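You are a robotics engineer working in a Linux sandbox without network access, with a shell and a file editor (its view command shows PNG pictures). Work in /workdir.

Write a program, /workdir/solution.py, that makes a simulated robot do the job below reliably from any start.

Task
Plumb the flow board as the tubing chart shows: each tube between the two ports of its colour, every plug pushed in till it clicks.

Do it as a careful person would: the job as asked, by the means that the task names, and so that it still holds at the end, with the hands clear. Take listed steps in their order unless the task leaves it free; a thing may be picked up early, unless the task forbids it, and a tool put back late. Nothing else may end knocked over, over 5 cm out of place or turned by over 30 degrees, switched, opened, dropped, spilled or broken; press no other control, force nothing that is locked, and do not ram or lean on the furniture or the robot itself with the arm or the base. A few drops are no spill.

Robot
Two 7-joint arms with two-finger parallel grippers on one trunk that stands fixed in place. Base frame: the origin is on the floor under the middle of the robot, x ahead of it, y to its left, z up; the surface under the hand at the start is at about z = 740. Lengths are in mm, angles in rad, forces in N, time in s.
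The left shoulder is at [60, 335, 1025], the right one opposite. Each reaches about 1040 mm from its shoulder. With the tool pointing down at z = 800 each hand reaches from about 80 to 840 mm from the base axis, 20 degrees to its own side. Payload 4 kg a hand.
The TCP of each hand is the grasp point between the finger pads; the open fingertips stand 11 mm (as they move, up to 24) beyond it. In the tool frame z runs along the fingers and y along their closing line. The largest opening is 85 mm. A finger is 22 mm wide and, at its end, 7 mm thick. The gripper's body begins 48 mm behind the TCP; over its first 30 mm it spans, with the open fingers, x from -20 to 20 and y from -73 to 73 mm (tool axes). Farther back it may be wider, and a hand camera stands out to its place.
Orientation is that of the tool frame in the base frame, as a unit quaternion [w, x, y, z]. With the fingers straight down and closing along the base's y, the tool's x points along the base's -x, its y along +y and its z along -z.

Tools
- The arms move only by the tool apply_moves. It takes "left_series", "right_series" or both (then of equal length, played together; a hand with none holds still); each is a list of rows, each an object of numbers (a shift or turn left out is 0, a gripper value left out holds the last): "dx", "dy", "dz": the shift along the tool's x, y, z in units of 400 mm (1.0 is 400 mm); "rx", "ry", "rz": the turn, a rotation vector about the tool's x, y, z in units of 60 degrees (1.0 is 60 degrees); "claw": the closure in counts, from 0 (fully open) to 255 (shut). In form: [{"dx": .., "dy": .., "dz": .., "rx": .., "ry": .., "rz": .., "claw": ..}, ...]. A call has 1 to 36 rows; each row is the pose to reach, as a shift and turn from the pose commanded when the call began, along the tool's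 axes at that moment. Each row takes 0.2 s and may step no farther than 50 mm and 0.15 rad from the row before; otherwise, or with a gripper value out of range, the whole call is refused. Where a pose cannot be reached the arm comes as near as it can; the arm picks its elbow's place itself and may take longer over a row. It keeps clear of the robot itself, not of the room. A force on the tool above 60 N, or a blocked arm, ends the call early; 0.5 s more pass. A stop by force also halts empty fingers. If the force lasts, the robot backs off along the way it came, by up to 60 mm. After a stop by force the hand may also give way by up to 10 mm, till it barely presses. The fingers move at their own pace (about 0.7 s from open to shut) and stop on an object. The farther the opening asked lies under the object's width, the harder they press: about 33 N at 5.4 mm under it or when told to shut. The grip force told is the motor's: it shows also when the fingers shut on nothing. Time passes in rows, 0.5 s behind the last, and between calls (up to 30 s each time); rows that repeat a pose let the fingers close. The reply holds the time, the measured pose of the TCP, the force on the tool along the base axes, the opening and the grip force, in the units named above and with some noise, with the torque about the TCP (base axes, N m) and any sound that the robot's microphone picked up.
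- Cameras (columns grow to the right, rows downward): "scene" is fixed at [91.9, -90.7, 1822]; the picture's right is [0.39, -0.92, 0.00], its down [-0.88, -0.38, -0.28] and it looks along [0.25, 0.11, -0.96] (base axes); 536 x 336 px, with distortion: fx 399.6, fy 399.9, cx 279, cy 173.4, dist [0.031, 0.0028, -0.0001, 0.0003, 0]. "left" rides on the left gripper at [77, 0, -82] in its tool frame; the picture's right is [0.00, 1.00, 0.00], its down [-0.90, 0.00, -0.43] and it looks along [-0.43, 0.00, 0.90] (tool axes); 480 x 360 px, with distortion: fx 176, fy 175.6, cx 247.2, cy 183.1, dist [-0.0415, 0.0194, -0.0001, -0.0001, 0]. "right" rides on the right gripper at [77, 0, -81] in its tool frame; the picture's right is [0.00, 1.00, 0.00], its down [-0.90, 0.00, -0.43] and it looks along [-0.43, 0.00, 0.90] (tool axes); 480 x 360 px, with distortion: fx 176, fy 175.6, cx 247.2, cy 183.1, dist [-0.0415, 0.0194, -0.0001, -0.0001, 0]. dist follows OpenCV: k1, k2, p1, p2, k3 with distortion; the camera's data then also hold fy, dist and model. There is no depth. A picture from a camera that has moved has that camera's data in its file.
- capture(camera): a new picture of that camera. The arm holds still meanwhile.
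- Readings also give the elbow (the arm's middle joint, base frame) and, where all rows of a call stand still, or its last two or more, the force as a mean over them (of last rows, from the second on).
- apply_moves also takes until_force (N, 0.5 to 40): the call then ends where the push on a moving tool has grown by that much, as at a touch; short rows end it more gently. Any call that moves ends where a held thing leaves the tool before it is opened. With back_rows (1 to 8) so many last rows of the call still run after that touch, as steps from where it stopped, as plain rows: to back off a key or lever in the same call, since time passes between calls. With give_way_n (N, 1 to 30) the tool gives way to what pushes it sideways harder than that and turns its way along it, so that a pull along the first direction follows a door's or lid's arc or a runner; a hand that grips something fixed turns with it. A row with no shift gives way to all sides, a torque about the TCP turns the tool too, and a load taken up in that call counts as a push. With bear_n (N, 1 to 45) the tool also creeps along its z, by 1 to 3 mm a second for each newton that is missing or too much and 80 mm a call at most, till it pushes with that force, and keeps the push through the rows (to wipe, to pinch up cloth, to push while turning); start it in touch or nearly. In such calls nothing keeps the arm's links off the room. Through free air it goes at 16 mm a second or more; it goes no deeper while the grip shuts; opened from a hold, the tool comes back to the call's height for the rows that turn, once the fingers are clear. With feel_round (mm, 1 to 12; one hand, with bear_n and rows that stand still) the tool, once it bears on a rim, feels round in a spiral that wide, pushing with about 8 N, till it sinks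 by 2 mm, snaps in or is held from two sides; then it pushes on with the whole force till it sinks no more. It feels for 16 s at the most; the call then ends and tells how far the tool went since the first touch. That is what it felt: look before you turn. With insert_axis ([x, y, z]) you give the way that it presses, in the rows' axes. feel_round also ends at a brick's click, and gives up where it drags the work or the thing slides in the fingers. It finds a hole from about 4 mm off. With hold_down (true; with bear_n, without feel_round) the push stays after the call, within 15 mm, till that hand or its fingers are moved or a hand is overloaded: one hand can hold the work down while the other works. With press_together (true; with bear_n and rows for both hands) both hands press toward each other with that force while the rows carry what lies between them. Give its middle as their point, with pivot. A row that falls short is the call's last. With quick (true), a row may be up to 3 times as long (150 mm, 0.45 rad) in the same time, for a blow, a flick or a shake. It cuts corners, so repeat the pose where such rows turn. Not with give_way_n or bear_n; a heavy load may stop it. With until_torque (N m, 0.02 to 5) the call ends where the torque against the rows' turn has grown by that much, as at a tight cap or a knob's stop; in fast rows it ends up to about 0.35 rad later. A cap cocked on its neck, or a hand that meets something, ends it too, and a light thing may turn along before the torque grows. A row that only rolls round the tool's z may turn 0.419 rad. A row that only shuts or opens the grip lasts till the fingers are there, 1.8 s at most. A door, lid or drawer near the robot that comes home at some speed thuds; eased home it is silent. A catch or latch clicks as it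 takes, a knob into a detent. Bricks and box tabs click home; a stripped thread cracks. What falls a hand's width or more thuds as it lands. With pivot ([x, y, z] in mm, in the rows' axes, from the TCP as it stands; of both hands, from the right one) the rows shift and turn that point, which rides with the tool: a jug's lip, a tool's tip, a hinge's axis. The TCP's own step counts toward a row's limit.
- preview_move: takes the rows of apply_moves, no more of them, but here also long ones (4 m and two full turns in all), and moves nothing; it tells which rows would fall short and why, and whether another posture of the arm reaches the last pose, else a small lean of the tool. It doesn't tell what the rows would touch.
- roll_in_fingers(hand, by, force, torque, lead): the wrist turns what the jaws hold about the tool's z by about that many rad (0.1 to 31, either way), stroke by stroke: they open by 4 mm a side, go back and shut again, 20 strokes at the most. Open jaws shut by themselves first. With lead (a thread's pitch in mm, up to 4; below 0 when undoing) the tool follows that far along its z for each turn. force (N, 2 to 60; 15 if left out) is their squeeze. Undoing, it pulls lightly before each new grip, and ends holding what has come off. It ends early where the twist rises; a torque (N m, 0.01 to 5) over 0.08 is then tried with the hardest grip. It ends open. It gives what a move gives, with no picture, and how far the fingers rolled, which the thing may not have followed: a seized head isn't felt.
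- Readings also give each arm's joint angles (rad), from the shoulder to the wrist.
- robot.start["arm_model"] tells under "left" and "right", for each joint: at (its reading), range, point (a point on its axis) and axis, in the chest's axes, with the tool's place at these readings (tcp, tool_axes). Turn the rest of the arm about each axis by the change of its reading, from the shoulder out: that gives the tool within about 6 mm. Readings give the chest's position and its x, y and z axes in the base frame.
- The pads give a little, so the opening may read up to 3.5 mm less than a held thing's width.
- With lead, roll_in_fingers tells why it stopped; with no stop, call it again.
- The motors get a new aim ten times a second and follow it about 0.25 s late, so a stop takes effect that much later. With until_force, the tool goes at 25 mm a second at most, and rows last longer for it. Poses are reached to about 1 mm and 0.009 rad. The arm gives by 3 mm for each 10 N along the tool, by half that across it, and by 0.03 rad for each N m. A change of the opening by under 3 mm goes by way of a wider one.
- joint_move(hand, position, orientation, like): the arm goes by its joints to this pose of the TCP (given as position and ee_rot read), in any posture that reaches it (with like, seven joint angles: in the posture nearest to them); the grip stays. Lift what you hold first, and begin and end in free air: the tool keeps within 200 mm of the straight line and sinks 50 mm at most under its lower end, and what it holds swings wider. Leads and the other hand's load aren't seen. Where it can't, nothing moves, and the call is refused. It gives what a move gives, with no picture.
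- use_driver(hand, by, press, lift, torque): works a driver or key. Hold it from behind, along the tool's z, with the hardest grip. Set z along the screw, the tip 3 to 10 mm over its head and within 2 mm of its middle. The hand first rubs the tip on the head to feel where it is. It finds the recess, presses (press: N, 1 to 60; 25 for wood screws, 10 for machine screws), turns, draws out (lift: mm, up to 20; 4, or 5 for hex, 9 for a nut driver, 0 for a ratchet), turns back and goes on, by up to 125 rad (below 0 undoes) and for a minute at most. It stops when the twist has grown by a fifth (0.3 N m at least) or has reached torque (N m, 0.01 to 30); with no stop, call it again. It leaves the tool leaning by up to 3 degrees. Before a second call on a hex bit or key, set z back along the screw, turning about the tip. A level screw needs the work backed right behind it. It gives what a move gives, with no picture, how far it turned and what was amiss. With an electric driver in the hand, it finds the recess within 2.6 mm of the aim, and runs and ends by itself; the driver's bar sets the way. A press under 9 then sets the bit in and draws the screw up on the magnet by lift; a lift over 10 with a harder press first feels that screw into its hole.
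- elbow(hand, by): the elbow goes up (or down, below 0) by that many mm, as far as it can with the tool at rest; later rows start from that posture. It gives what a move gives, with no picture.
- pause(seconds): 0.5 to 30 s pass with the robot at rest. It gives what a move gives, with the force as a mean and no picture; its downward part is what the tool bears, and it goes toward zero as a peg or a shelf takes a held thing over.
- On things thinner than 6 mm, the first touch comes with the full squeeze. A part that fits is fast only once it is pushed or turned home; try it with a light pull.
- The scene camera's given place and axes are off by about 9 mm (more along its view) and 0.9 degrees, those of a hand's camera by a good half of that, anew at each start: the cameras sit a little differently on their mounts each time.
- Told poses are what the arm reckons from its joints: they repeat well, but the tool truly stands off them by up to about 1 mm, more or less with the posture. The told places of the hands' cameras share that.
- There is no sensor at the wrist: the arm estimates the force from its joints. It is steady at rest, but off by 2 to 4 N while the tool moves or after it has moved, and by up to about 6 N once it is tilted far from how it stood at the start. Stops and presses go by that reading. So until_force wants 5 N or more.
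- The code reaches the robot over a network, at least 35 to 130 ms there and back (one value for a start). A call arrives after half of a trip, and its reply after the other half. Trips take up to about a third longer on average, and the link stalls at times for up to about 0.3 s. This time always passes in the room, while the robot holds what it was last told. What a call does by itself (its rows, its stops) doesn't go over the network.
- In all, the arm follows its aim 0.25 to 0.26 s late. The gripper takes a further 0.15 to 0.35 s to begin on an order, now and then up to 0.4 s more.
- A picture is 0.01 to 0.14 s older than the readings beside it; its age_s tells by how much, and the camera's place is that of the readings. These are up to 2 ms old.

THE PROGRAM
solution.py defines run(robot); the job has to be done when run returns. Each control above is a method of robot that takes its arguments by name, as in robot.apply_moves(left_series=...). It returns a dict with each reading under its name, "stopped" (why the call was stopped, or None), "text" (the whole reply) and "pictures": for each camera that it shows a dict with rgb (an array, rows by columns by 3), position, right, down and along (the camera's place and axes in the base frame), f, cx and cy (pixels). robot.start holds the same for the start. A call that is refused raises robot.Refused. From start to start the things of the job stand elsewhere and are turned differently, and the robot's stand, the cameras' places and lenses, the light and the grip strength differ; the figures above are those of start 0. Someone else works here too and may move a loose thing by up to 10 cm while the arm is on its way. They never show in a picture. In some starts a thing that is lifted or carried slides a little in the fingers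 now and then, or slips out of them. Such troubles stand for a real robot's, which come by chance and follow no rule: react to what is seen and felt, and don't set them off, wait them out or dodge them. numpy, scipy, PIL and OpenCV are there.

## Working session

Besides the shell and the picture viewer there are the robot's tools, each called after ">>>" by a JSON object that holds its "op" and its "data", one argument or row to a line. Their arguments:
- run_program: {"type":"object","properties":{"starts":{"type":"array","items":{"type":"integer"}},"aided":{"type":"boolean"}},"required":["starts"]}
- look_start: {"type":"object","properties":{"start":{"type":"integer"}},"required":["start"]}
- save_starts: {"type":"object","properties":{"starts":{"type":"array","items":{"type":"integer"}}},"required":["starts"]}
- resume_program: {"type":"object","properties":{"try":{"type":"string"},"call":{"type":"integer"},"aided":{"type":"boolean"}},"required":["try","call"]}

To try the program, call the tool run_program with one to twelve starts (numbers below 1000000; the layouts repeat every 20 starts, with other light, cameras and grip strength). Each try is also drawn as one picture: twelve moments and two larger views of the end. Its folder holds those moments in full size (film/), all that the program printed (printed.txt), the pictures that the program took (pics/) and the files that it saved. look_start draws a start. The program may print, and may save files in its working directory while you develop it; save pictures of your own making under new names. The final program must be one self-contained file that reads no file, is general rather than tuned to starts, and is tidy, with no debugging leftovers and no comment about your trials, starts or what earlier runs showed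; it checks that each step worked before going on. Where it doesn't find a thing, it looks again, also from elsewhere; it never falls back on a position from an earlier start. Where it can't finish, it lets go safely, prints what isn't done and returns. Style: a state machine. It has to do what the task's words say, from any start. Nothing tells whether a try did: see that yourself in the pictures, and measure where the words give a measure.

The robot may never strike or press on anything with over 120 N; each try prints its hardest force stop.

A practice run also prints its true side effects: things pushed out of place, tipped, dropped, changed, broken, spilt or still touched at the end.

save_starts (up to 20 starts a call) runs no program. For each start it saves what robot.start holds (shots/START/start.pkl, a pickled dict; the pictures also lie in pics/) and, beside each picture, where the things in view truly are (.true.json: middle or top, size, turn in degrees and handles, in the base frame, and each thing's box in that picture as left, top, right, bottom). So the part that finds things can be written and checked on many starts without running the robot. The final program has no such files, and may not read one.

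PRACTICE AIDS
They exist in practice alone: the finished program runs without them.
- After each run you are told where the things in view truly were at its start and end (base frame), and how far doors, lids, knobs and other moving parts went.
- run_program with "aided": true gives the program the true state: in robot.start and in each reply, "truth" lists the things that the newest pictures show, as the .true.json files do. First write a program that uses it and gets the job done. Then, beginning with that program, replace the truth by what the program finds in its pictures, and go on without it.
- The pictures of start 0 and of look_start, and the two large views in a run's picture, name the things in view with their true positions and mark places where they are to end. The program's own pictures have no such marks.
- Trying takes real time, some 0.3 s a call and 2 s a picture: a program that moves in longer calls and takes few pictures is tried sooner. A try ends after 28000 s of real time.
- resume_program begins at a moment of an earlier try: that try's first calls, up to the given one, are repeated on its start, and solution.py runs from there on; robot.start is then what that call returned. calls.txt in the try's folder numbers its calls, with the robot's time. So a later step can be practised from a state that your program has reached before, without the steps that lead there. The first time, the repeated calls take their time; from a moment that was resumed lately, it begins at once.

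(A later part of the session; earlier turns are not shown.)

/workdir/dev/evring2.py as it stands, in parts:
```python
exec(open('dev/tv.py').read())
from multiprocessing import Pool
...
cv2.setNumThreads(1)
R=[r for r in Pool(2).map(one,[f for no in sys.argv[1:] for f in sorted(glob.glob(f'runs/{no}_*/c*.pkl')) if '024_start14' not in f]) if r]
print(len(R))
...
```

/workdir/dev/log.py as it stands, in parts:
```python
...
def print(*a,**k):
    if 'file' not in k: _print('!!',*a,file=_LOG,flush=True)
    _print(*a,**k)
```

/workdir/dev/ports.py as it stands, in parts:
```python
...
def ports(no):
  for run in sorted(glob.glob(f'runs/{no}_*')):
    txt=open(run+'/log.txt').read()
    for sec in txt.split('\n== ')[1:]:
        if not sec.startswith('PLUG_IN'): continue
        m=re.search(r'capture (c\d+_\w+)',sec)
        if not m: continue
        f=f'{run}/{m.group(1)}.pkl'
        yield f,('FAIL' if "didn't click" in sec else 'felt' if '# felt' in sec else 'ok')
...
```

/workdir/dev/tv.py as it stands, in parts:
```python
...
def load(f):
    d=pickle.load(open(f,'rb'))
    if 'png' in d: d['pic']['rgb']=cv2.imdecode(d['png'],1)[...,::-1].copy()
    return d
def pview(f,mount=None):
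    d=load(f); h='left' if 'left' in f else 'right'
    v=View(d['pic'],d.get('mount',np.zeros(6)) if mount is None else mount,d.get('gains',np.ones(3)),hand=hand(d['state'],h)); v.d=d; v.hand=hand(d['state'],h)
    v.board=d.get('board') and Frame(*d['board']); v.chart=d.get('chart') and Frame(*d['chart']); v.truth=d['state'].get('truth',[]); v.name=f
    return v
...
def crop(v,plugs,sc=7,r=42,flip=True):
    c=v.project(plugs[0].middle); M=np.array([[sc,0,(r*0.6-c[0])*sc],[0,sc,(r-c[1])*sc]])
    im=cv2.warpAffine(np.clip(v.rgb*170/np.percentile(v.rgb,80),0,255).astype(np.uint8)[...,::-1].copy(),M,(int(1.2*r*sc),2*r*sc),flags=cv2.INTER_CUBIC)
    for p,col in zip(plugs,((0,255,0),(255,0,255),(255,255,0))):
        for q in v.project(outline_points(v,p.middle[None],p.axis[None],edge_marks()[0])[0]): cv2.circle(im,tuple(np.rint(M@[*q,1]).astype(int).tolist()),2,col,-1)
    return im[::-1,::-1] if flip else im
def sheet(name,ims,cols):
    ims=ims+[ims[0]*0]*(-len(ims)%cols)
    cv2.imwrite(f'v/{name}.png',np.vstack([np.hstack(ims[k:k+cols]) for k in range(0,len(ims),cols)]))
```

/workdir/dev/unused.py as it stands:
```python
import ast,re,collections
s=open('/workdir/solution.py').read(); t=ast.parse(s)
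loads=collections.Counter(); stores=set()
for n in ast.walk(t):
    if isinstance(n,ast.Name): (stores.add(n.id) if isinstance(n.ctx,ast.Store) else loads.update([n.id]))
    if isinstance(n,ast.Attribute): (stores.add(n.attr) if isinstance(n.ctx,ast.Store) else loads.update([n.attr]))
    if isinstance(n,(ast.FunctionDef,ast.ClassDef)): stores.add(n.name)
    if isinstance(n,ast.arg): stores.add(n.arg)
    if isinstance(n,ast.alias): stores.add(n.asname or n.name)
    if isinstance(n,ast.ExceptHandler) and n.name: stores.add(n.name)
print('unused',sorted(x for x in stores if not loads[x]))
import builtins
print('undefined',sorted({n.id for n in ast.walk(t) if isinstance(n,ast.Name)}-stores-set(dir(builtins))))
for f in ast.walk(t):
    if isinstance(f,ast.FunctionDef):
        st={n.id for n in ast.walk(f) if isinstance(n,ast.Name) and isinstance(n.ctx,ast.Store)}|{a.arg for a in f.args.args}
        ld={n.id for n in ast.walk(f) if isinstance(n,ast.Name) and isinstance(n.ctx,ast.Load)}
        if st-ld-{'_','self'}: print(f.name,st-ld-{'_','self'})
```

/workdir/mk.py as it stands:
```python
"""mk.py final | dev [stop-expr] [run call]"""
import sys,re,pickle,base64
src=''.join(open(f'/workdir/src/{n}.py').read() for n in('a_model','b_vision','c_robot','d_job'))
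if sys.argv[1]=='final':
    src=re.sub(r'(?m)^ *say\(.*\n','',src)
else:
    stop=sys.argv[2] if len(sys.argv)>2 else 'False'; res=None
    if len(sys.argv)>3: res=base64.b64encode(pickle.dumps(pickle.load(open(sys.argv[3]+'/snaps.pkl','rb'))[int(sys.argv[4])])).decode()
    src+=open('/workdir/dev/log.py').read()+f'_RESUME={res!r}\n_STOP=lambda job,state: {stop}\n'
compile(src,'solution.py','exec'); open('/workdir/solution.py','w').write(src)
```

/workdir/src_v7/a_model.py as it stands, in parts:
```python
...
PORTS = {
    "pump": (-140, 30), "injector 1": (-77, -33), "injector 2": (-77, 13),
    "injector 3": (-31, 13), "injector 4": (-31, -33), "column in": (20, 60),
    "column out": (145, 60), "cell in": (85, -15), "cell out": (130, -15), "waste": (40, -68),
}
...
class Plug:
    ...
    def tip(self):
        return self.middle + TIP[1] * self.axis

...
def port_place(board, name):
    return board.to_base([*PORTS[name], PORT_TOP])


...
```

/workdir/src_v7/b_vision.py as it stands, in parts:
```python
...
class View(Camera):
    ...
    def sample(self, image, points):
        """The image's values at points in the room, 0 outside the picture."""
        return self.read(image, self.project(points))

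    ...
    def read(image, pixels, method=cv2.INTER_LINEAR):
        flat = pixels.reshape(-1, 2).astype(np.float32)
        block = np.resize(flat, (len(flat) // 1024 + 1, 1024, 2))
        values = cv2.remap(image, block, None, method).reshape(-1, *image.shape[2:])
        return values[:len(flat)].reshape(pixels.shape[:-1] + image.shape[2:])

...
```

>>> {"op": "run_program", "data": {
  "starts": [115,130,131,132,133,134,135,136,137,138,139,155],
  "aided": true
}}

```text
start 115: the program ran to its end; ended at 646 s after 389 calls; force stops 0; side effects: none; picture: runs/035_start115/film.png
truly, at the start (base frame, mm): red tube middle [397.0, -241.0, 743.0]; red tube plug middle [317.0, -185.0, 747.0], turned 73.0 degrees; red tube plug middle [300.0, -248.0, 747.0], turned 73.0 degrees; yellow tube middle [477.0, -224.0, 743.0]; yellow tube plug middle [469.0, -67.0, 747.0], turned 0.0 degrees; yellow tube plug middle [486.0, -382.0, 747.0], turned 180.0 degrees; blue tube middle [339.0, -398.0, 743.0]; blue tube plug middle [271.0, -328.0, 747.0], turned 62.0 degrees; green tube middle [421.0, 352.0, 743.0]; green tube plug middle [361.0, 429.0, 747.0], turned 56.0 degrees; green tube plug middle [326.0, 373.0, 747.0], turned 56.0 degrees; black tube middle [342.0, 295.0, 743.0]; black tube plug middle [253.0, 335.0, 747.0], turned 83.0 degrees; black tube plug middle [247.0, 270.0, 747.0], turned 83.0 degrees; flow board middle [321.0, 52.0, 762.0], turned -93.0 degrees; tubing chart middle [674.0, 48.0, 873.0], turned -104.0 degrees
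truly, at the end (base frame, mm): red tube middle [355.0, 138.0, 818.0]; red tube plug middle [359.0, 190.0, 795.0], turned 87.0 degrees; red tube plug middle [292.0, 130.0, 796.0], turned -56.0 degrees; yellow tube middle [299.0, 137.0, 812.0]; yellow tube plug middle [338.0, 128.0, 795.0], turned 73.0 degrees; yellow tube plug middle [335.0, 82.0, 796.0], turned -69.0 degrees; blue tube middle [300.0, 17.0, 824.0]; blue tube plug middle [380.0, 28.0, 796.0], turned -70.0 degrees; blue tube plug middle [290.0, 84.0, 795.0], turned 47.0 degrees; green tube middle [330.0, -94.0, 874.0]; green tube plug middle [301.0, -32.0, 795.0], turned 70.0 degrees; green tube plug middle [373.0, -97.0, 795.0], turned -91.0 degrees; black tube middle [263.0, -54.0, 876.0]; black tube plug middle [251.0, 16.0, 795.0], turned 71.0 degrees; black tube plug middle [299.0, -77.0, 795.0], turned -101.0 degrees; flow board middle [321.0, 52.0, 762.0], turned -93.0 degrees
plug_in (red): the plug didn't click in the port 'injector 1'
plug_in (red): the plug didn't click in the port 'injector 1'
All tubes are plumbed as the chart shows.

start 130: the program ran to its end; ended at 547 s after 336 calls; force stops 0; side effects: none; picture: runs/035_start130/film.png
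truly, at the start (base frame, mm): red tube middle [480.0, -329.0, 743.0]; red tube plug middle [415.0, -256.0, 747.0], turned 59.0 degrees; red tube plug middle [383.0, -314.0, 747.0], turned 59.0 degrees; yellow tube middle [592.0, -266.0, 743.0]; yellow tube plug middle [580.0, -108.0, 747.0], turned 1.0 degrees; yellow tube plug middle [604.0, -423.0, 747.0], turned -179.0 degrees; blue tube middle [579.0, -497.0, 743.0]; blue tube plug middle [517.0, -421.0, 747.0], turned 57.0 degrees; blue tube plug middle [483.0, -478.0, 747.0], turned 57.0 degrees; green tube middle [502.0, 318.0, 743.0]; green tube plug middle [429.0, 383.0, 747.0], turned 66.0 degrees; green tube plug middle [404.0, 322.0, 747.0], turned 66.0 degrees; black tube middle [437.0, 220.0, 743.0]; black tube plug middle [350.0, 264.0, 747.0], turned 81.0 degrees; black tube plug middle [341.0, 199.0, 747.0], turned 81.0 degrees; flow board middle [443.0, -43.0, 762.0], turned -93.0 degrees
truly, at the end (base frame, mm): red tube middle [451.0, 80.0, 880.0]; red tube plug middle [481.0, 95.0, 795.0], turned 89.0 degrees; red tube plug middle [414.0, 37.0, 795.0], turned -69.0 degrees; yellow tube middle [420.0, 43.0, 818.0]; yellow tube plug middle [460.0, 33.0, 795.0], turned 84.0 degrees; yellow tube plug middle [458.0, -13.0, 796.0], turned -69.0 degrees; blue tube middle [479.0, -10.0, 803.0]; blue tube plug middle [412.0, -10.0, 795.0], turned 88.0 degrees; blue tube plug middle [502.0, -67.0, 795.0], turned -11.0 degrees; green tube middle [448.0, -191.0, 872.0]; green tube plug middle [423.0, -126.0, 795.0], turned 71.0 degrees; green tube plug middle [494.0, -191.0, 795.0], turned -97.0 degrees; black tube middle [390.0, -146.0, 879.0]; black tube plug middle [372.0, -79.0, 795.0], turned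 71.0 degrees; black tube plug middle [420.0, -172.0, 795.0], turned -92.0 degrees; flow board middle [443.0, -43.0, 762.0], turned -93.0 degrees
All tubes are plumbed as the chart shows.

start 131: the program ran to its end; ended at 534 s after 319 calls; force stops 0; side effects: none; picture: runs/035_start131/film.png
truly, at the start (base frame, mm): red tube middle [403.0, -228.0, 743.0]; red tube plug middle [307.0, -206.0, 747.0], turned 95.0 degrees; red tube plug middle [316.0, -272.0, 747.0], turned 95.0 degrees; yellow tube middle [512.0, -303.0, 743.0]; yellow tube plug middle [511.0, -145.0, 747.0], turned -3.0 degrees; yellow tube plug middle [506.0, -460.0, 747.0], turned -8.0 degrees; blue tube middle [432.0, -382.0, 743.0]; blue tube plug middle [336.0, -359.0, 747.0], turned 95.0 degrees; blue tube plug middle [345.0, -425.0, 747.0], turned 93.0 degrees; green tube middle [456.0, 338.0, 743.0]; green tube plug middle [373.0, 389.0, 747.0], turned 76.0 degrees; green tube plug middle [359.0, 324.0, 747.0], turned 76.0 degrees; black tube middle [379.0, 225.0, 743.0]; black tube plug middle [291.0, 267.0, 747.0], turned 83.0 degrees; black tube plug middle [284.0, 201.0, 747.0], turned 83.0 degrees; flow board middle [365.0, -4.0, 762.0], turned -88.0 degrees
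truly, at the end (base frame, mm): red tube middle [363.0, 123.0, 880.0]; red tube plug middle [392.0, 137.0, 795.0], turned 93.0 degrees; red tube plug middle [330.0, 73.0, 796.0], turned -70.0 degrees; yellow tube middle [334.0, 79.0, 824.0]; yellow tube plug middle [376.0, 73.0, 795.0], turned 51.0 degrees; yellow tube plug middle [378.0, 27.0, 797.0], turned -40.0 degrees; blue tube middle [405.0, 38.0, 804.0]; blue tube plug middle [331.0, 26.0, 795.0], turned 91.0 degrees; blue tube plug middle [426.0, -23.0, 795.0], turned -70.0 degrees; green tube middle [355.0, -160.0, 843.0]; green tube plug middle [429.0, -147.0, 795.0], turned -51.0 degrees; green tube plug middle [353.0, -89.0, 795.0], turned 71.0 degrees; black tube middle [295.0, -130.0, 851.0]; black tube plug middle [298.0, -46.0, 795.0], turned 69.0 degrees; black tube plug middle [354.0, -135.0, 795.0], turned -101.0 degrees; flow board middle [365.0, -4.0, 762.0], turned -88.0 degrees
All tubes are plumbed as the chart shows.

start 132: the program ran to its end; ended at 579 s after 349 calls; force stops 0; side effects: none; picture: runs/035_start132/film.png
truly, at the start (base frame, mm): red tube middle [535.0, -188.0, 743.0]; red tube plug middle [437.0, -179.0, 747.0], turned 103.0 degrees; red tube plug middle [454.0, -243.0, 747.0], turned 103.0 degrees; yellow tube middle [579.0, -250.0, 743.0]; yellow tube plug middle [627.0, -100.0, 747.0], turned -21.0 degrees; yellow tube plug middle [532.0, -401.0, 747.0], turned 156.0 degrees; blue tube middle [637.0, -306.0, 745.0]; blue tube plug middle [550.0, -267.0, 747.0], turned 84.0 degrees; blue tube plug middle [541.0, -321.0, 748.0], turned 169.0 degrees; green tube middle [640.0, 383.0, 743.0]; green tube plug middle [572.0, 453.0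, 747.0], turned 62.0 degrees; green tube plug middle [543.0, 394.0, 747.0], turned 62.0 degrees; black tube middle [520.0, 263.0, 743.0]; black tube plug middle [448.0, 330.0, 747.0], turned 64.0 degrees; black tube plug middle [422.0, 269.0, 747.0], turned 65.0 degrees; flow board middle [479.0, 36.0, 762.0], turned -87.0 degrees
truly, at the end (base frame, mm): red tube middle [485.0, 149.0, 879.0]; red tube plug middle [502.0, 178.0, 795.0], turned 90.0 degrees; red tube plug middle [442.0, 112.0, 795.0], turned -70.0 degrees; yellow tube middle [458.0, 130.0, 822.0]; yellow tube plug middle [488.0, 114.0, 796.0], turned 73.0 degrees; yellow tube plug middle [491.0, 68.0, 795.0], turned -69.0 degrees; blue tube middle [463.0, 27.0, 799.0]; blue tube plug middle [540.0, 19.0, 796.0], turned -158.0 degrees; blue tube plug middle [445.0, 65.0, 795.0], turned 61.0 degrees; green tube middle [500.0, -111.0, 872.0]; green tube plug middle [468.0, -50.0, 795.0], turned 71.0 degrees; green tube plug middle [546.0, -106.0, 795.0], turned -95.0 degrees; black tube middle [434.0, -75.0, 877.0]; black tube plug middle [413.0, -7.0, 796.0], turned 71.0 degrees; black tube plug middle [471.0, -94.0, 795.0], turned -94.0 degrees; flow board middle [479.0, 36.0, 762.0], turned -87.0 degrees
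pick_up (green): the plug slipped from the left hand
All tubes are plumbed as the chart shows.

start 133: the program ran to its end; ended at 597 s after 344 calls; force stops 0; side effects: none; picture: runs/035_start133/film.png
truly, at the start (base frame, mm): red tube middle [456.0, -226.0, 743.0]; red tube plug middle [360.0, -213.0, 747.0], turned 100.0 degrees; red tube plug middle [373.0, -277.0, 747.0], turned 100.0 degrees; yellow tube middle [531.0, -251.0, 743.0]; yellow tube plug middle [516.0, -94.0, 747.0], turned 2.0 degrees; yellow tube plug middle [545.0, -408.0, 747.0], turned -178.0 degrees; blue tube middle [387.0, -399.0, 743.0]; blue tube plug middle [294.0, -369.0, 747.0], turned 90.0 degrees; blue tube plug middle [296.0, -435.0, 747.0], turned 90.0 degrees; green tube middle [388.0, 348.0, 742.0]; green tube plug middle [302.0, 390.0, 747.0], turned 80.0 degrees; green tube plug middle [292.0, 324.0, 747.0], turned 80.0 degrees; black tube middle [517.0, 313.0, 743.0]; black tube plug middle [420.0, 302.0, 747.0], turned 114.0 degrees; black tube plug middle [449.0, 243.0, 747.0], turned 114.0 degrees; tubing chart middle [690.0, -28.0, 873.0], turned -90.0 degrees
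truly, at the end (base frame, mm): red tube middle [405.0, 95.0, 875.0]; red tube plug middle [418.0, 132.0, 795.0], turned 89.0 degrees; red tube plug middle [352.0, 72.0, 795.0], turned -72.0 degrees; yellow tube middle [357.0, 80.0, 819.0]; yellow tube plug middle [398.0, 70.0, 795.0], turned 70.0 degrees; yellow tube plug middle [396.0, 24.0, 795.0], turned -69.0 degrees; blue tube middle [422.0, 38.0, 809.0]; blue tube plug middle [350.0, 26.0, 795.0], turned 94.0 degrees; blue tube plug middle [440.0, -29.0, 795.0], turned -70.0 degrees; green tube middle [384.0, -156.0, 870.0]; green tube plug middle [362.0, -90.0, 795.0], turned 70.0 degrees; green tube plug middle [434.0, -154.0, 795.0], turned -94.0 degrees; black tube middle [288.0, -119.0, 831.0]; black tube plug middle [360.0, -135.0, 795.0], turned -55.0 degrees; black tube plug middle [311.0, -43.0, 795.0], turned 69.0 degrees; flow board middle [381.0, -6.0, 762.0], turned -93.0 degrees
plug_in (black): the plug slipped from the right hand
All tubes are plumbed as the chart shows.

start 134: the program ran to its end; ended at 555 s after 329 calls; force stops 0; side effects: none; picture: runs/035_start134/film.png
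truly, at the start (base frame, mm): red tube middle [329.0, -314.0, 742.0]; red tube plug middle [243.0, -271.0, 747.0], turned 83.0 degrees; red tube plug middle [235.0, -336.0, 747.0], turned 83.0 degrees; yellow tube middle [498.0, -268.0, 743.0]; yellow tube plug middle [491.0, -110.0, 747.0], turned -3.0 degrees; yellow tube plug middle [504.0, -426.0, 747.0], turned -89.0 degrees; blue tube middle [491.0, -329.0, 744.0]; blue tube plug middle [397.0, -304.0, 747.0], turned -92.0 degrees; blue tube plug middle [402.0, -370.0, 747.0], turned -72.0 degrees; green tube middle [425.0, 362.0, 743.0]; green tube plug middle [328.0, 365.0, 747.0], turned 106.0 degrees; green tube plug middle [348.0, 302.0, 747.0], turned 106.0 degrees; black tube middle [400.0, 224.0, 743.0]; black tube plug middle [306.0, 249.0, 747.0], turned 93.0 degrees; black tube plug middle [311.0, 183.0, 747.0], turned 93.0 degrees; tubing chart middle [646.0, -66.0, 873.0], turned -92.0 degrees
truly, at the end (base frame, mm): red tube middle [372.0, 60.0, 879.0]; red tube plug middle [394.0, 77.0, 795.0], turned 85.0 degrees; red tube plug middle [329.0, 16.0, 795.0], turned -71.0 degrees; yellow tube middle [332.0, 2.0, 818.0]; yellow tube plug middle [375.0, 15.0, 796.0], turned 98.0 degrees; yellow tube plug middle [374.0, -32.0, 795.0], turned -129.0 degrees; blue tube middle [397.0, -22.0, 804.0]; blue tube plug middle [328.0, -31.0, 795.0], turned 81.0 degrees; blue tube plug middle [420.0, -84.0, 795.0], turned -71.0 degrees; green tube middle [376.0, -207.0, 874.0]; green tube plug middle [343.0, -147.0, 795.0], turned 71.0 degrees; green tube plug middle [417.0, -209.0, 795.0], turned -88.0 degrees; black tube middle [310.0, -167.0, 878.0]; black tube plug middle [291.0, -100.0, 795.0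], turned 70.0 degrees; black tube plug middle [342.0, -192.0, 795.0], turned -93.0 degrees; flow board middle [360.0, -62.0, 762.0], turned -91.0 degrees
All tubes are plumbed as the chart shows.

start 135: the program ran to its end; ended at 553 s after 319 calls; force stops 0; side effects: none; picture: runs/035_start135/film.png
truly, at the start (base frame, mm): red tube middle [397.0, -241.0, 743.0]; red tube plug middle [317.0, -185.0, 747.0], turned 73.0 degrees; red tube plug middle [300.0, -248.0, 747.0], turned 73.0 degrees; yellow tube middle [477.0, -224.0, 743.0]; yellow tube plug middle [469.0, -67.0, 747.0], turned 0.0 degrees; yellow tube plug middle [486.0, -382.0, 747.0], turned 180.0 degrees; blue tube middle [339.0, -398.0, 743.0]; blue tube plug middle [271.0, -328.0, 747.0], turned 62.0 degrees; blue tube plug middle [242.0, -387.0, 747.0], turned 62.0 degrees; green tube middle [421.0, 352.0, 743.0]; green tube plug middle [361.0, 429.0, 747.0], turned 56.0 degrees; green tube plug middle [326.0, 373.0, 747.0], turned 56.0 degrees; black tube middle [342.0, 295.0, 743.0]; black tube plug middle [253.0, 335.0, 747.0], turned 83.0 degrees; black tube plug middle [247.0, 270.0, 747.0], turned 83.0 degrees; flow board middle [321.0, 52.0, 762.0], turned -93.0 degrees
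truly, at the end (base frame, mm): red tube middle [323.0, 182.0, 879.0]; red tube plug middle [359.0, 190.0, 795.0], turned 97.0 degrees; red tube plug middle [292.0, 131.0, 796.0], turned -71.0 degrees; yellow tube middle [297.0, 137.0, 823.0]; yellow tube plug middle [338.0, 128.0, 795.0], turned 79.0 degrees; yellow tube plug middle [336.0, 82.0, 795.0], turned -70.0 degrees; blue tube middle [299.0, 18.0, 829.0]; blue tube plug middle [380.0, 28.0, 795.0], turned -70.0 degrees; blue tube plug middle [290.0, 84.0, 795.0], turned 48.0 degrees; green tube middle [305.0, -103.0, 857.0]; green tube plug middle [373.0, -96.0, 795.0], turned -48.0 degrees; green tube plug middle [301.0, -33.0, 795.0], turned 70.0 degrees; black tube middle [249.0, -63.0, 865.0]; black tube plug middle [251.0, 15.0, 795.0], turned 72.0 degrees; black tube plug middle [299.0, -78.0, 795.0], turned -100.0 degrees; flow board middle [321.0, 52.0, 762.0], turned -93.0 degrees
All tubes are plumbed as the chart shows.

start 136: the program ran to its end; ended at 722 s after 421 calls; force stops 0; side effects: none; picture: runs/035_start136/film.png
truly, at the start (base frame, mm): red tube middle [517.0, -343.0, 743.0]; red tube plug middle [420.0, -350.0, 747.0], turned 111.0 degrees; red tube plug middle [446.0, -410.0, 747.0], turned 111.0 degrees; yellow tube middle [620.0, -378.0, 743.0]; yellow tube plug middle [593.0, -223.0, 747.0], turned 7.0 degrees; yellow tube plug middle [648.0, -534.0, 747.0], turned -173.0 degrees; blue tube middle [481.0, -487.0, 743.0]; blue tube plug middle [383.0, -482.0, 747.0], turned 105.0 degrees; blue tube plug middle [402.0, -546.0, 747.0], turned 105.0 degrees; green tube middle [508.0, 294.0, 743.0]; green tube plug middle [411.0, 284.0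, 747.0], turned 113.0 degrees; green tube plug middle [439.0, 224.0, 747.0], turned 113.0 degrees; black tube middle [444.0, 95.0, 743.0]; black tube plug middle [387.0, 174.0, 747.0], turned 52.0 degrees; black tube plug middle [350.0, 120.0, 747.0], turned 57.0 degrees; flow board middle [455.0, -110.0, 763.0], turned -93.0 degrees
truly, at the end (base frame, mm): red tube middle [488.0, -12.0, 806.0]; red tube plug middle [491.0, 28.0, 795.0], turned 81.0 degrees; red tube plug middle [425.0, -32.0, 795.0], turned -9.0 degrees; yellow tube middle [438.0, -46.0, 832.0]; yellow tube plug middle [471.0, -34.0, 796.0], turned 78.0 degrees; yellow tube plug middle [470.0, -80.0, 795.0], turned -72.0 degrees; blue tube middle [496.0, -66.0, 808.0]; blue tube plug middle [423.0, -78.0, 795.0], turned 92.0 degrees; blue tube plug middle [514.0, -133.0, 795.0], turned -72.0 degrees; green tube middle [435.0, -268.0, 826.0]; green tube plug middle [509.0, -258.0, 795.0], turned -50.0 degrees; green tube plug middle [436.0, -195.0, 795.0], turned 70.0 degrees; black tube middle [455.0, -178.0, 826.0]; black tube plug middle [385.0, -147.0, 795.0], turned 71.0 degrees; black tube plug middle [435.0, -240.0, 795.0], turned -117.0 degrees; flow board middle [455.0, -110.0, 762.0], turned -93.0 degrees
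plug_in (black): the plug didn't click in the port 'waste'
plug_in (black): the plug didn't click in the port 'waste'
All tubes are plumbed as the chart shows.

start 137: the program ran to its end; ended at 590 s after 336 calls; force stops 0; side effects: none; picture: runs/035_start137/film.png
truly, at the start (base frame, mm): red tube middle [496.0, -171.0, 744.0]; red tube plug middle [398.0, -163.0, 747.0], turned 105.0 degrees; red tube plug middle [415.0, -227.0, 747.0], turned 105.0 degrees; yellow tube middle [517.0, -213.0, 743.0]; yellow tube plug middle [521.0, -55.0, 747.0], turned 81.0 degrees; yellow tube plug middle [513.0, -371.0, 747.0], turned 176.0 degrees; blue tube middle [398.0, -337.0, 743.0]; blue tube plug middle [301.0, -329.0, 747.0], turned 103.0 degrees; blue tube plug middle [318.0, -392.0, 747.0], turned 103.0 degrees; green tube middle [472.0, 435.0, 743.0]; green tube plug middle [375.0, 450.0, 747.0], turned 99.0 degrees; green tube plug middle [388.0, 385.0, 747.0], turned 99.0 degrees; black tube middle [529.0, 323.0, 743.0]; black tube plug middle [433.0, 343.0, 747.0], turned 96.0 degrees; black tube plug middle [442.0, 278.0, 747.0], turned 96.0 degrees; flow board middle [391.0, 50.0, 762.0], turned -88.0 degrees
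truly, at the end (base frame, mm): red tube middle [379.0, 180.0, 878.0]; red tube plug middle [415.0, 191.0, 795.0], turned 106.0 degrees; red tube plug middle [354.0, 125.0, 795.0], turned -71.0 degrees; yellow tube middle [368.0, 142.0, 822.0]; yellow tube plug middle [400.0, 127.0, 795.0], turned 30.0 degrees; yellow tube plug middle [403.0, 81.0, 796.0], turned -26.0 degrees; blue tube middle [428.0, 98.0, 809.0]; blue tube plug middle [356.0, 79.0, 795.0], turned 98.0 degrees; blue tube plug middle [452.0, 32.0, 795.0], turned -70.0 degrees; green tube middle [411.0, -97.0, 873.0]; green tube plug middle [379.0, -36.0, 796.0], turned 73.0 degrees; green tube plug middle [457.0, -93.0, 795.0], turned -92.0 degrees; black tube middle [344.0, -61.0, 876.0]; black tube plug middle [324.0, 7.0, 795.0], turned 71.0 degrees; black tube plug middle [381.0, -81.0, 795.0], turned -95.0 degrees; tubing chart middle [709.0, -76.0, 873.0], turned -79.0 degrees
plug_in (green): the plug didn't click in the port 'cell in'
All tubes are plumbed as the chart shows.

start 138: the program ran to its end; ended at 565 s after 325 calls; force stops 0; side effects: none; picture: runs/035_start138/film.png
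truly, at the start (base frame, mm): red tube middle [495.0, -244.0, 745.0]; red tube plug middle [399.0, -225.0, 747.0], turned 98.0 degrees; red tube plug middle [409.0, -291.0, 747.0], turned 100.0 degrees; yellow tube middle [523.0, -237.0, 743.0]; yellow tube plug middle [538.0, -80.0, 747.0], turned -8.0 degrees; yellow tube plug middle [507.0, -394.0, 747.0], turned -6.0 degrees; blue tube middle [454.0, -367.0, 742.0]; blue tube plug middle [362.0, -340.0, 747.0], turned 94.0 degrees; blue tube plug middle [368.0, -405.0, 747.0], turned 95.0 degrees; green tube middle [417.0, 403.0, 743.0]; green tube plug middle [323.0, 430.0, 747.0], turned 91.0 degrees; green tube plug middle [327.0, 364.0, 747.0], turned 91.0 degrees; black tube middle [484.0, 310.0, 743.0]; black tube plug middle [391.0, 280.0, 747.0], turned 125.0 degrees; black tube plug middle [431.0, 227.0, 747.0], turned 126.0 degrees; flow board middle [390.0, 3.0, 762.0], turned -92.0 degrees
truly, at the end (base frame, mm): red tube middle [402.0, 120.0, 880.0]; red tube plug middle [424.0, 143.0, 795.0], turned 91.0 degrees; red tube plug middle [359.0, 81.0, 795.0], turned -70.0 degrees; yellow tube middle [376.0, 97.0, 818.0]; yellow tube plug middle [405.0, 80.0, 795.0], turned 49.0 degrees; yellow tube plug middle [405.0, 34.0, 795.0], turned -51.0 degrees; blue tube middle [431.0, 40.0, 807.0]; blue tube plug middle [358.0, 34.0, 795.0], turned 63.0 degrees; blue tube plug middle [449.0, -19.0, 795.0], turned -70.0 degrees; green tube middle [401.0, -143.0, 873.0]; green tube plug middle [373.0, -81.0, 795.0], turned 71.0 degrees; green tube plug middle [446.0, -144.0, 795.0], turned -94.0 degrees; black tube middle [349.0, -97.0, 879.0]; black tube plug middle [321.0, -35.0, 796.0], turned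 71.0 degrees; black tube plug middle [372.0, -126.0, 795.0], turned -81.0 degrees; flow board middle [390.0, 3.0, 762.0], turned -92.0 degrees
All tubes are plumbed as the chart shows.

start 139: the program ran to its end; ended at 574 s after 348 calls; force stops 0; side effects: none; picture: runs/035_start139/film.png
truly, at the start (base frame, mm): red tube middle [458.0, -204.0, 743.0]; red tube plug middle [365.0, -174.0, 747.0], turned 90.0 degrees; red tube plug middle [367.0, -240.0, 747.0], turned 90.0 degrees; yellow tube middle [604.0, -213.0, 743.0]; yellow tube plug middle [585.0, -56.0, 747.0], turned 4.0 degrees; yellow tube plug middle [623.0, -370.0, 747.0], turned -177.0 degrees; blue tube middle [543.0, -341.0, 743.0]; blue tube plug middle [456.0, -296.0, 747.0], turned 80.0 degrees; blue tube plug middle [448.0, -361.0, 747.0], turned 80.0 degrees; green tube middle [562.0, 393.0, 743.0]; green tube plug middle [496.0, 465.0, 747.0], turned 60.0 degrees; green tube plug middle [465.0, 407.0, 747.0], turned 60.0 degrees; black tube middle [450.0, 306.0, 743.0]; black tube plug middle [360.0, 344.0, 747.0], turned 85.0 degrees; black tube plug middle [357.0, 278.0, 747.0], turned 85.0 degrees; flow board middle [458.0, 51.0, 762.0], turned -89.0 degrees
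truly, at the end (base frame, mm): red tube middle [494.0, 136.0, 834.0]; red tube plug middle [486.0, 191.0, 795.0], turned 82.0 degrees; red tube plug middle [424.0, 128.0, 795.0], turned -70.0 degrees; yellow tube middle [459.0, 61.0, 841.0]; yellow tube plug middle [470.0, 128.0, 795.0], turned 50.0 degrees; yellow tube plug middle [470.0, 82.0, 795.0], turned -56.0 degrees; blue tube middle [495.0, 96.0, 809.0]; blue tube plug middle [424.0, 81.0, 795.0], turned 92.0 degrees; blue tube plug middle [518.0, 31.0, 795.0], turned -71.0 degrees; green tube middle [450.0, -104.0, 855.0]; green tube plug middle [519.0, -94.0, 795.0], turned -52.0 degrees; green tube plug middle [444.0, -35.0, 795.0], turned 70.0 degrees; black tube middle [392.0, -69.0, 864.0]; black tube plug middle [390.0, 10.0, 795.0], turned 71.0 degrees; black tube plug middle [444.0, -80.0, 795.0], turned -91.0 degrees; tubing chart middle [748.0, -77.0, 873.0], turned -101.0 degrees
plug_in (red): the right hand didn't arrive: stopped in row 11 (left hand): the held thing left the tool; the commanded pose is now the measured one
All tubes are plumbed as the chart shows.

start 155: the program ran to its end; ended at 555 s after 339 calls; force stops 0; side effects: none; picture: runs/035_start155/film.png
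truly, at the start (base frame, mm): red tube middle [397.0, -241.0, 743.0]; red tube plug middle [317.0, -185.0, 747.0], turned 73.0 degrees; red tube plug middle [300.0, -248.0, 747.0], turned 73.0 degrees; yellow tube middle [477.0, -224.0, 743.0]; yellow tube plug middle [469.0, -67.0, 747.0], turned 0.0 degrees; yellow tube plug middle [486.0, -382.0, 747.0], turned 180.0 degrees; blue tube middle [339.0, -398.0, 743.0]; blue tube plug middle [271.0, -328.0, 747.0], turned 62.0 degrees; blue tube plug middle [242.0, -387.0, 747.0], turned 62.0 degrees; green tube middle [421.0, 352.0, 743.0]; green tube plug middle [361.0, 429.0, 747.0], turned 56.0 degrees; green tube plug middle [326.0, 373.0, 747.0], turned 56.0 degrees; black tube middle [342.0, 295.0, 743.0]; black tube plug middle [253.0, 335.0, 747.0], turned 83.0 degrees; black tube plug middle [247.0, 270.0, 747.0], turned 83.0 degrees; tubing chart middle [674.0, 48.0, 873.0], turned -104.0 degrees
truly, at the end (base frame, mm): red tube middle [324.0, 183.0, 879.0]; red tube plug middle [359.0, 190.0, 795.0], turned 94.0 degrees; red tube plug middle [292.0, 131.0, 796.0], turned -70.0 degrees; yellow tube middle [313.0, 147.0, 817.0]; yellow tube plug middle [338.0, 128.0, 795.0], turned 73.0 degrees; yellow tube plug middle [336.0, 82.0, 795.0], turned -68.0 degrees; blue tube middle [357.0, 86.0, 802.0]; blue tube plug middle [290.0, 84.0, 795.0], turned 92.0 degrees; blue tube plug middle [380.0, 28.0, 795.0], turned -9.0 degrees; green tube middle [328.0, -95.0, 873.0]; green tube plug middle [301.0, -32.0, 795.0], turned 72.0 degrees; green tube plug middle [373.0, -97.0, 795.0], turned -96.0 degrees; black tube middle [265.0, -53.0, 877.0]; black tube plug middle [251.0, 15.0, 795.0], turned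 70.0 degrees; black tube plug middle [299.0, -77.0, 795.0], turned -101.0 degrees; flow board middle [321.0, 52.0, 762.0], turned -93.0 degrees
All tubes are plumbed as the chart shows.
```

```bash
cd /workdir; rm -rf src_v8; cp -r src src_v8; grep -l "hardest press" runs/035_*/log.txt; grep -c "pop" runs/035_*/log.txt | tr '\n' ' '; cat > dev/evheld.py <<'E'
exec(open('dev/tv.py').read())
from multiprocessing import Pool
def one(f):
    d=pickle.load(open(f,'rb'))
    if 'scene' in f or d['step']!='PLUG_IN' or not d['plug']: return None
    v=pview(f); P,A,w=v.hand; held=Plug(*d['plug'])
    plug=Plug(P+A@held.middle,A@held.axis); b=v.board
    if plug.tip[2]<800: return
    name=min(PORTS,key=lambda n:np.linalg.norm(port_place(b,n)-plug.tip))
    log=open(f.rsplit('/',1)[0]+'/log.txt').read(); rest=log[log.index(f.rsplit('/',1)[1][:-4]):]
    ok=int(re.search(r'# pushed .*\] (\d)',rest).group(1))
    v.free[:]=1
    # tip end along the image's middle line
    side=A[:,1]; s=np.arange(10,32,0.2)
    def prof(off): return v.sample(v.rgb,plug.middle+s[:,None]*plug.axis+off*side)
    inner=np.mean([prof(o) for o in(-1.5,0,1.5)],axis=0); outer=np.mean([prof(o) for o in(-4,4)],axis=0)
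    return f,name,ok,crop(v,[plug],sc=5,r=30)
cv2.setNumThreads(1)
R=[r for r in Pool(2).map(one,[f for no in sys.argv[1:] for f in sorted(glob.glob(f'runs/{no}_*/c*.pkl')) if 'start71' not in f]) if r]
print(len(R),Counter((r[1],r[2]) for r in R if not r[2]))
bad=[r for r in R if not r[2]]; good=[r for r in R if r[2]][::40]
ims=[]
for r in bad+good:
    im=r[3].copy(); cv2.putText(im,r[0][14:-4],(2,12),0,0.4,(0,0,255) if not r[2] else (0,255,0)); cv2.putText(im,r[1],(2,26),0,0.4,(0,255,255)); ims.append(im)
sheet('a',ims[:36],9)
E
python dev/evheld.py 031 035
```

```text
runs/035_start115/log.txt:0 runs/035_start130/log.txt:0 runs/035_start131/log.txt:0 runs/035_start132/log.txt:0 runs/035_start133/log.txt:0 runs/035_start134/log.txt:0 runs/035_start135/log.txt:0 runs/035_start136/log.txt:1 runs/035_start137/log.txt:0 runs/035_start138/log.txt:0 runs/035_start139/log.txt:0 runs/035_start155/log.txt:0 247 Counter({('injector 1', 0): 9, ('injector 3', 0): 7, ('waste', 0): 6, ('column in', 0): 5, ('cell in', 0): 4, ('column out', 0): 3, ('injector 2', 0): 3, ('pump', 0): 2})
```

View /workdir/v/a.png

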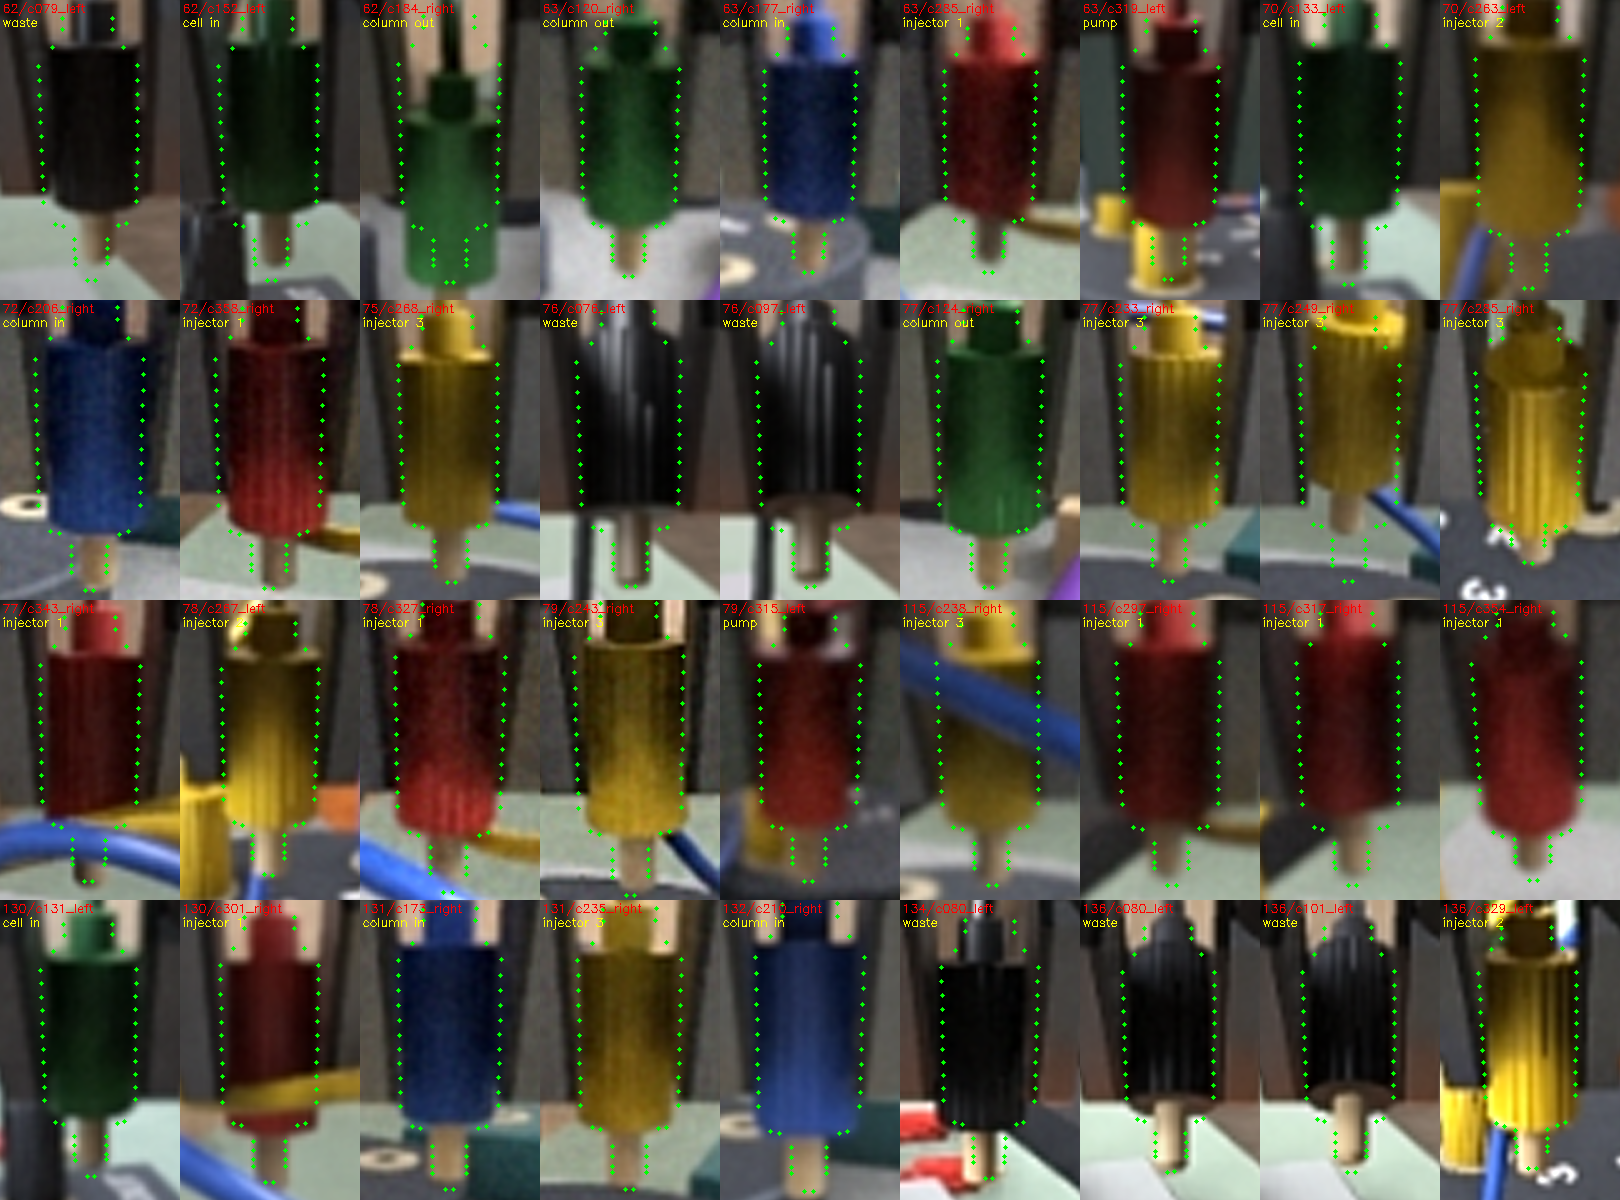

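```bash
cd /workdir && python mk.py final && python dev/unused.py; cp solution.py final_v8.py; wc -l solution.py; awk 'length>120' solution.py; grep -nE "say\(|truth|pickle|open\(" solution.py; python -c "import solution; print('ok')"; diff final_v7.py final_v8.py | grep '^>' | head -70
```

```text
unused ['_', 'catch', 'check', 'choose_tube', 'find_board', 'finish', 'pick_up', 'plug_in', 'press_again', 'put_down', 'recover', 'run', 'seek_board', 'swap', 'unplug']
undefined []
1429 solution.py
ok
>         self.board_sought = False
>         self.pops_answered = 0
>     @property
>     def waiting(self):
>         """The tubes that are neither plumbed nor given up."""
>         return [colour for colour in COLOURS if not self.plumbed(colour) and self.setbacks[colour] < SETBACKS_PER_TUBE]
> 
>     def loop_middles(self):
>         """For each seated tube, the point between the necks of its plugs."""
>         return [np.mean([seated_plug(self.board, name).middle for name in self.routes[colour]], axis=0) - NECK[0] * UP
>                 for colour in COLOURS if self.plumbed(colour)]
> 
>     def withdraw(self, hand, swerve=False):
>         """Let go, and draw the fingers straight back so that they hook no tube; or swerve to the far side."""
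>         if hand.position[2] >= 1040:
>             return
>         back, aside = -hand.axes[:, 2], hand.side * LEFT
>         if swerve:
>             steps = [40 * back, 30 * AHEAD + 20 * UP, 110 * UP, 70 * aside]
>         else:
>             steps = [100 * back, 40 * aside + 80 * UP]
>         *way, end = (shifted(hand.pose, shift) for shift in np.cumsum(steps, axis=0))
>         self.rig.move(*({hand: goal} for goal in (*way, hand.eased(end))), step=30, touching=True)
>         if self.popped or not self.waiting:
>         in_order = sorted(self.waiting, key=lambda colour: sum(v - u for u, v in map(PORTS.get, self.routes[colour])))
>         self.colour = min(in_order, key=lambda colour: self.setbacks[colour, State.PICK_UP] // 3)
>         return max([0] + [LOOP_REACH - np.linalg.norm(points - middle, axis=1).min()
>                           for middle in self.loop_middles()])
>         *followers, hand = [hand for hand in self.hands if hand.ready]
>                     for other in followers}} for height in ((150, 25) if followers else (70, 25))]
>         self.withdraw(hand, swerve=self.beside_loops(hand))
>     def beside_loops(self, hand):
>         """Whether the hand's way back leads along loops, all on the near side, that a knuckle could catch."""
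>         loops = np.reshape(self.loop_middles(), (-1, 3)) - hand.position
>         return np.any(loops @ level(hand.heading) > 0) and np.all(loops @ AHEAD < -20)
> 
>     def popped(self):
>         """Whether a plug that counts as seated has been heard to pop, with nothing done about it yet."""
>         heard = self.rig.heard
>         return len(self.seated) > heard["snap"] - heard["pop"] and heard["pop"] > self.pops_answered
>                 return State.PRESS_AGAIN if self.popped else State.CHOOSE_TUBE if self.waiting else State.FINISH
>         if self.setbacks[self.colour, State.CHECK] >= 3:
>         """Take the plug in this hand's port; the fingers come down shut, so that no loop gets between them."""
>         rig.move({hand: shifted(outside, 40 * level(heading) + 160 * UP)}, {hand: outside}, widths={hand: SHUT})
>         rig.grip(hand, AJAR)
>             if self.popped and self.port_of(hand) in self.seated:
>                 self.withdraw(hand, swerve=self.beside_loops(hand))
>         self.pops_answered = self.rig.heard["pop"]
```

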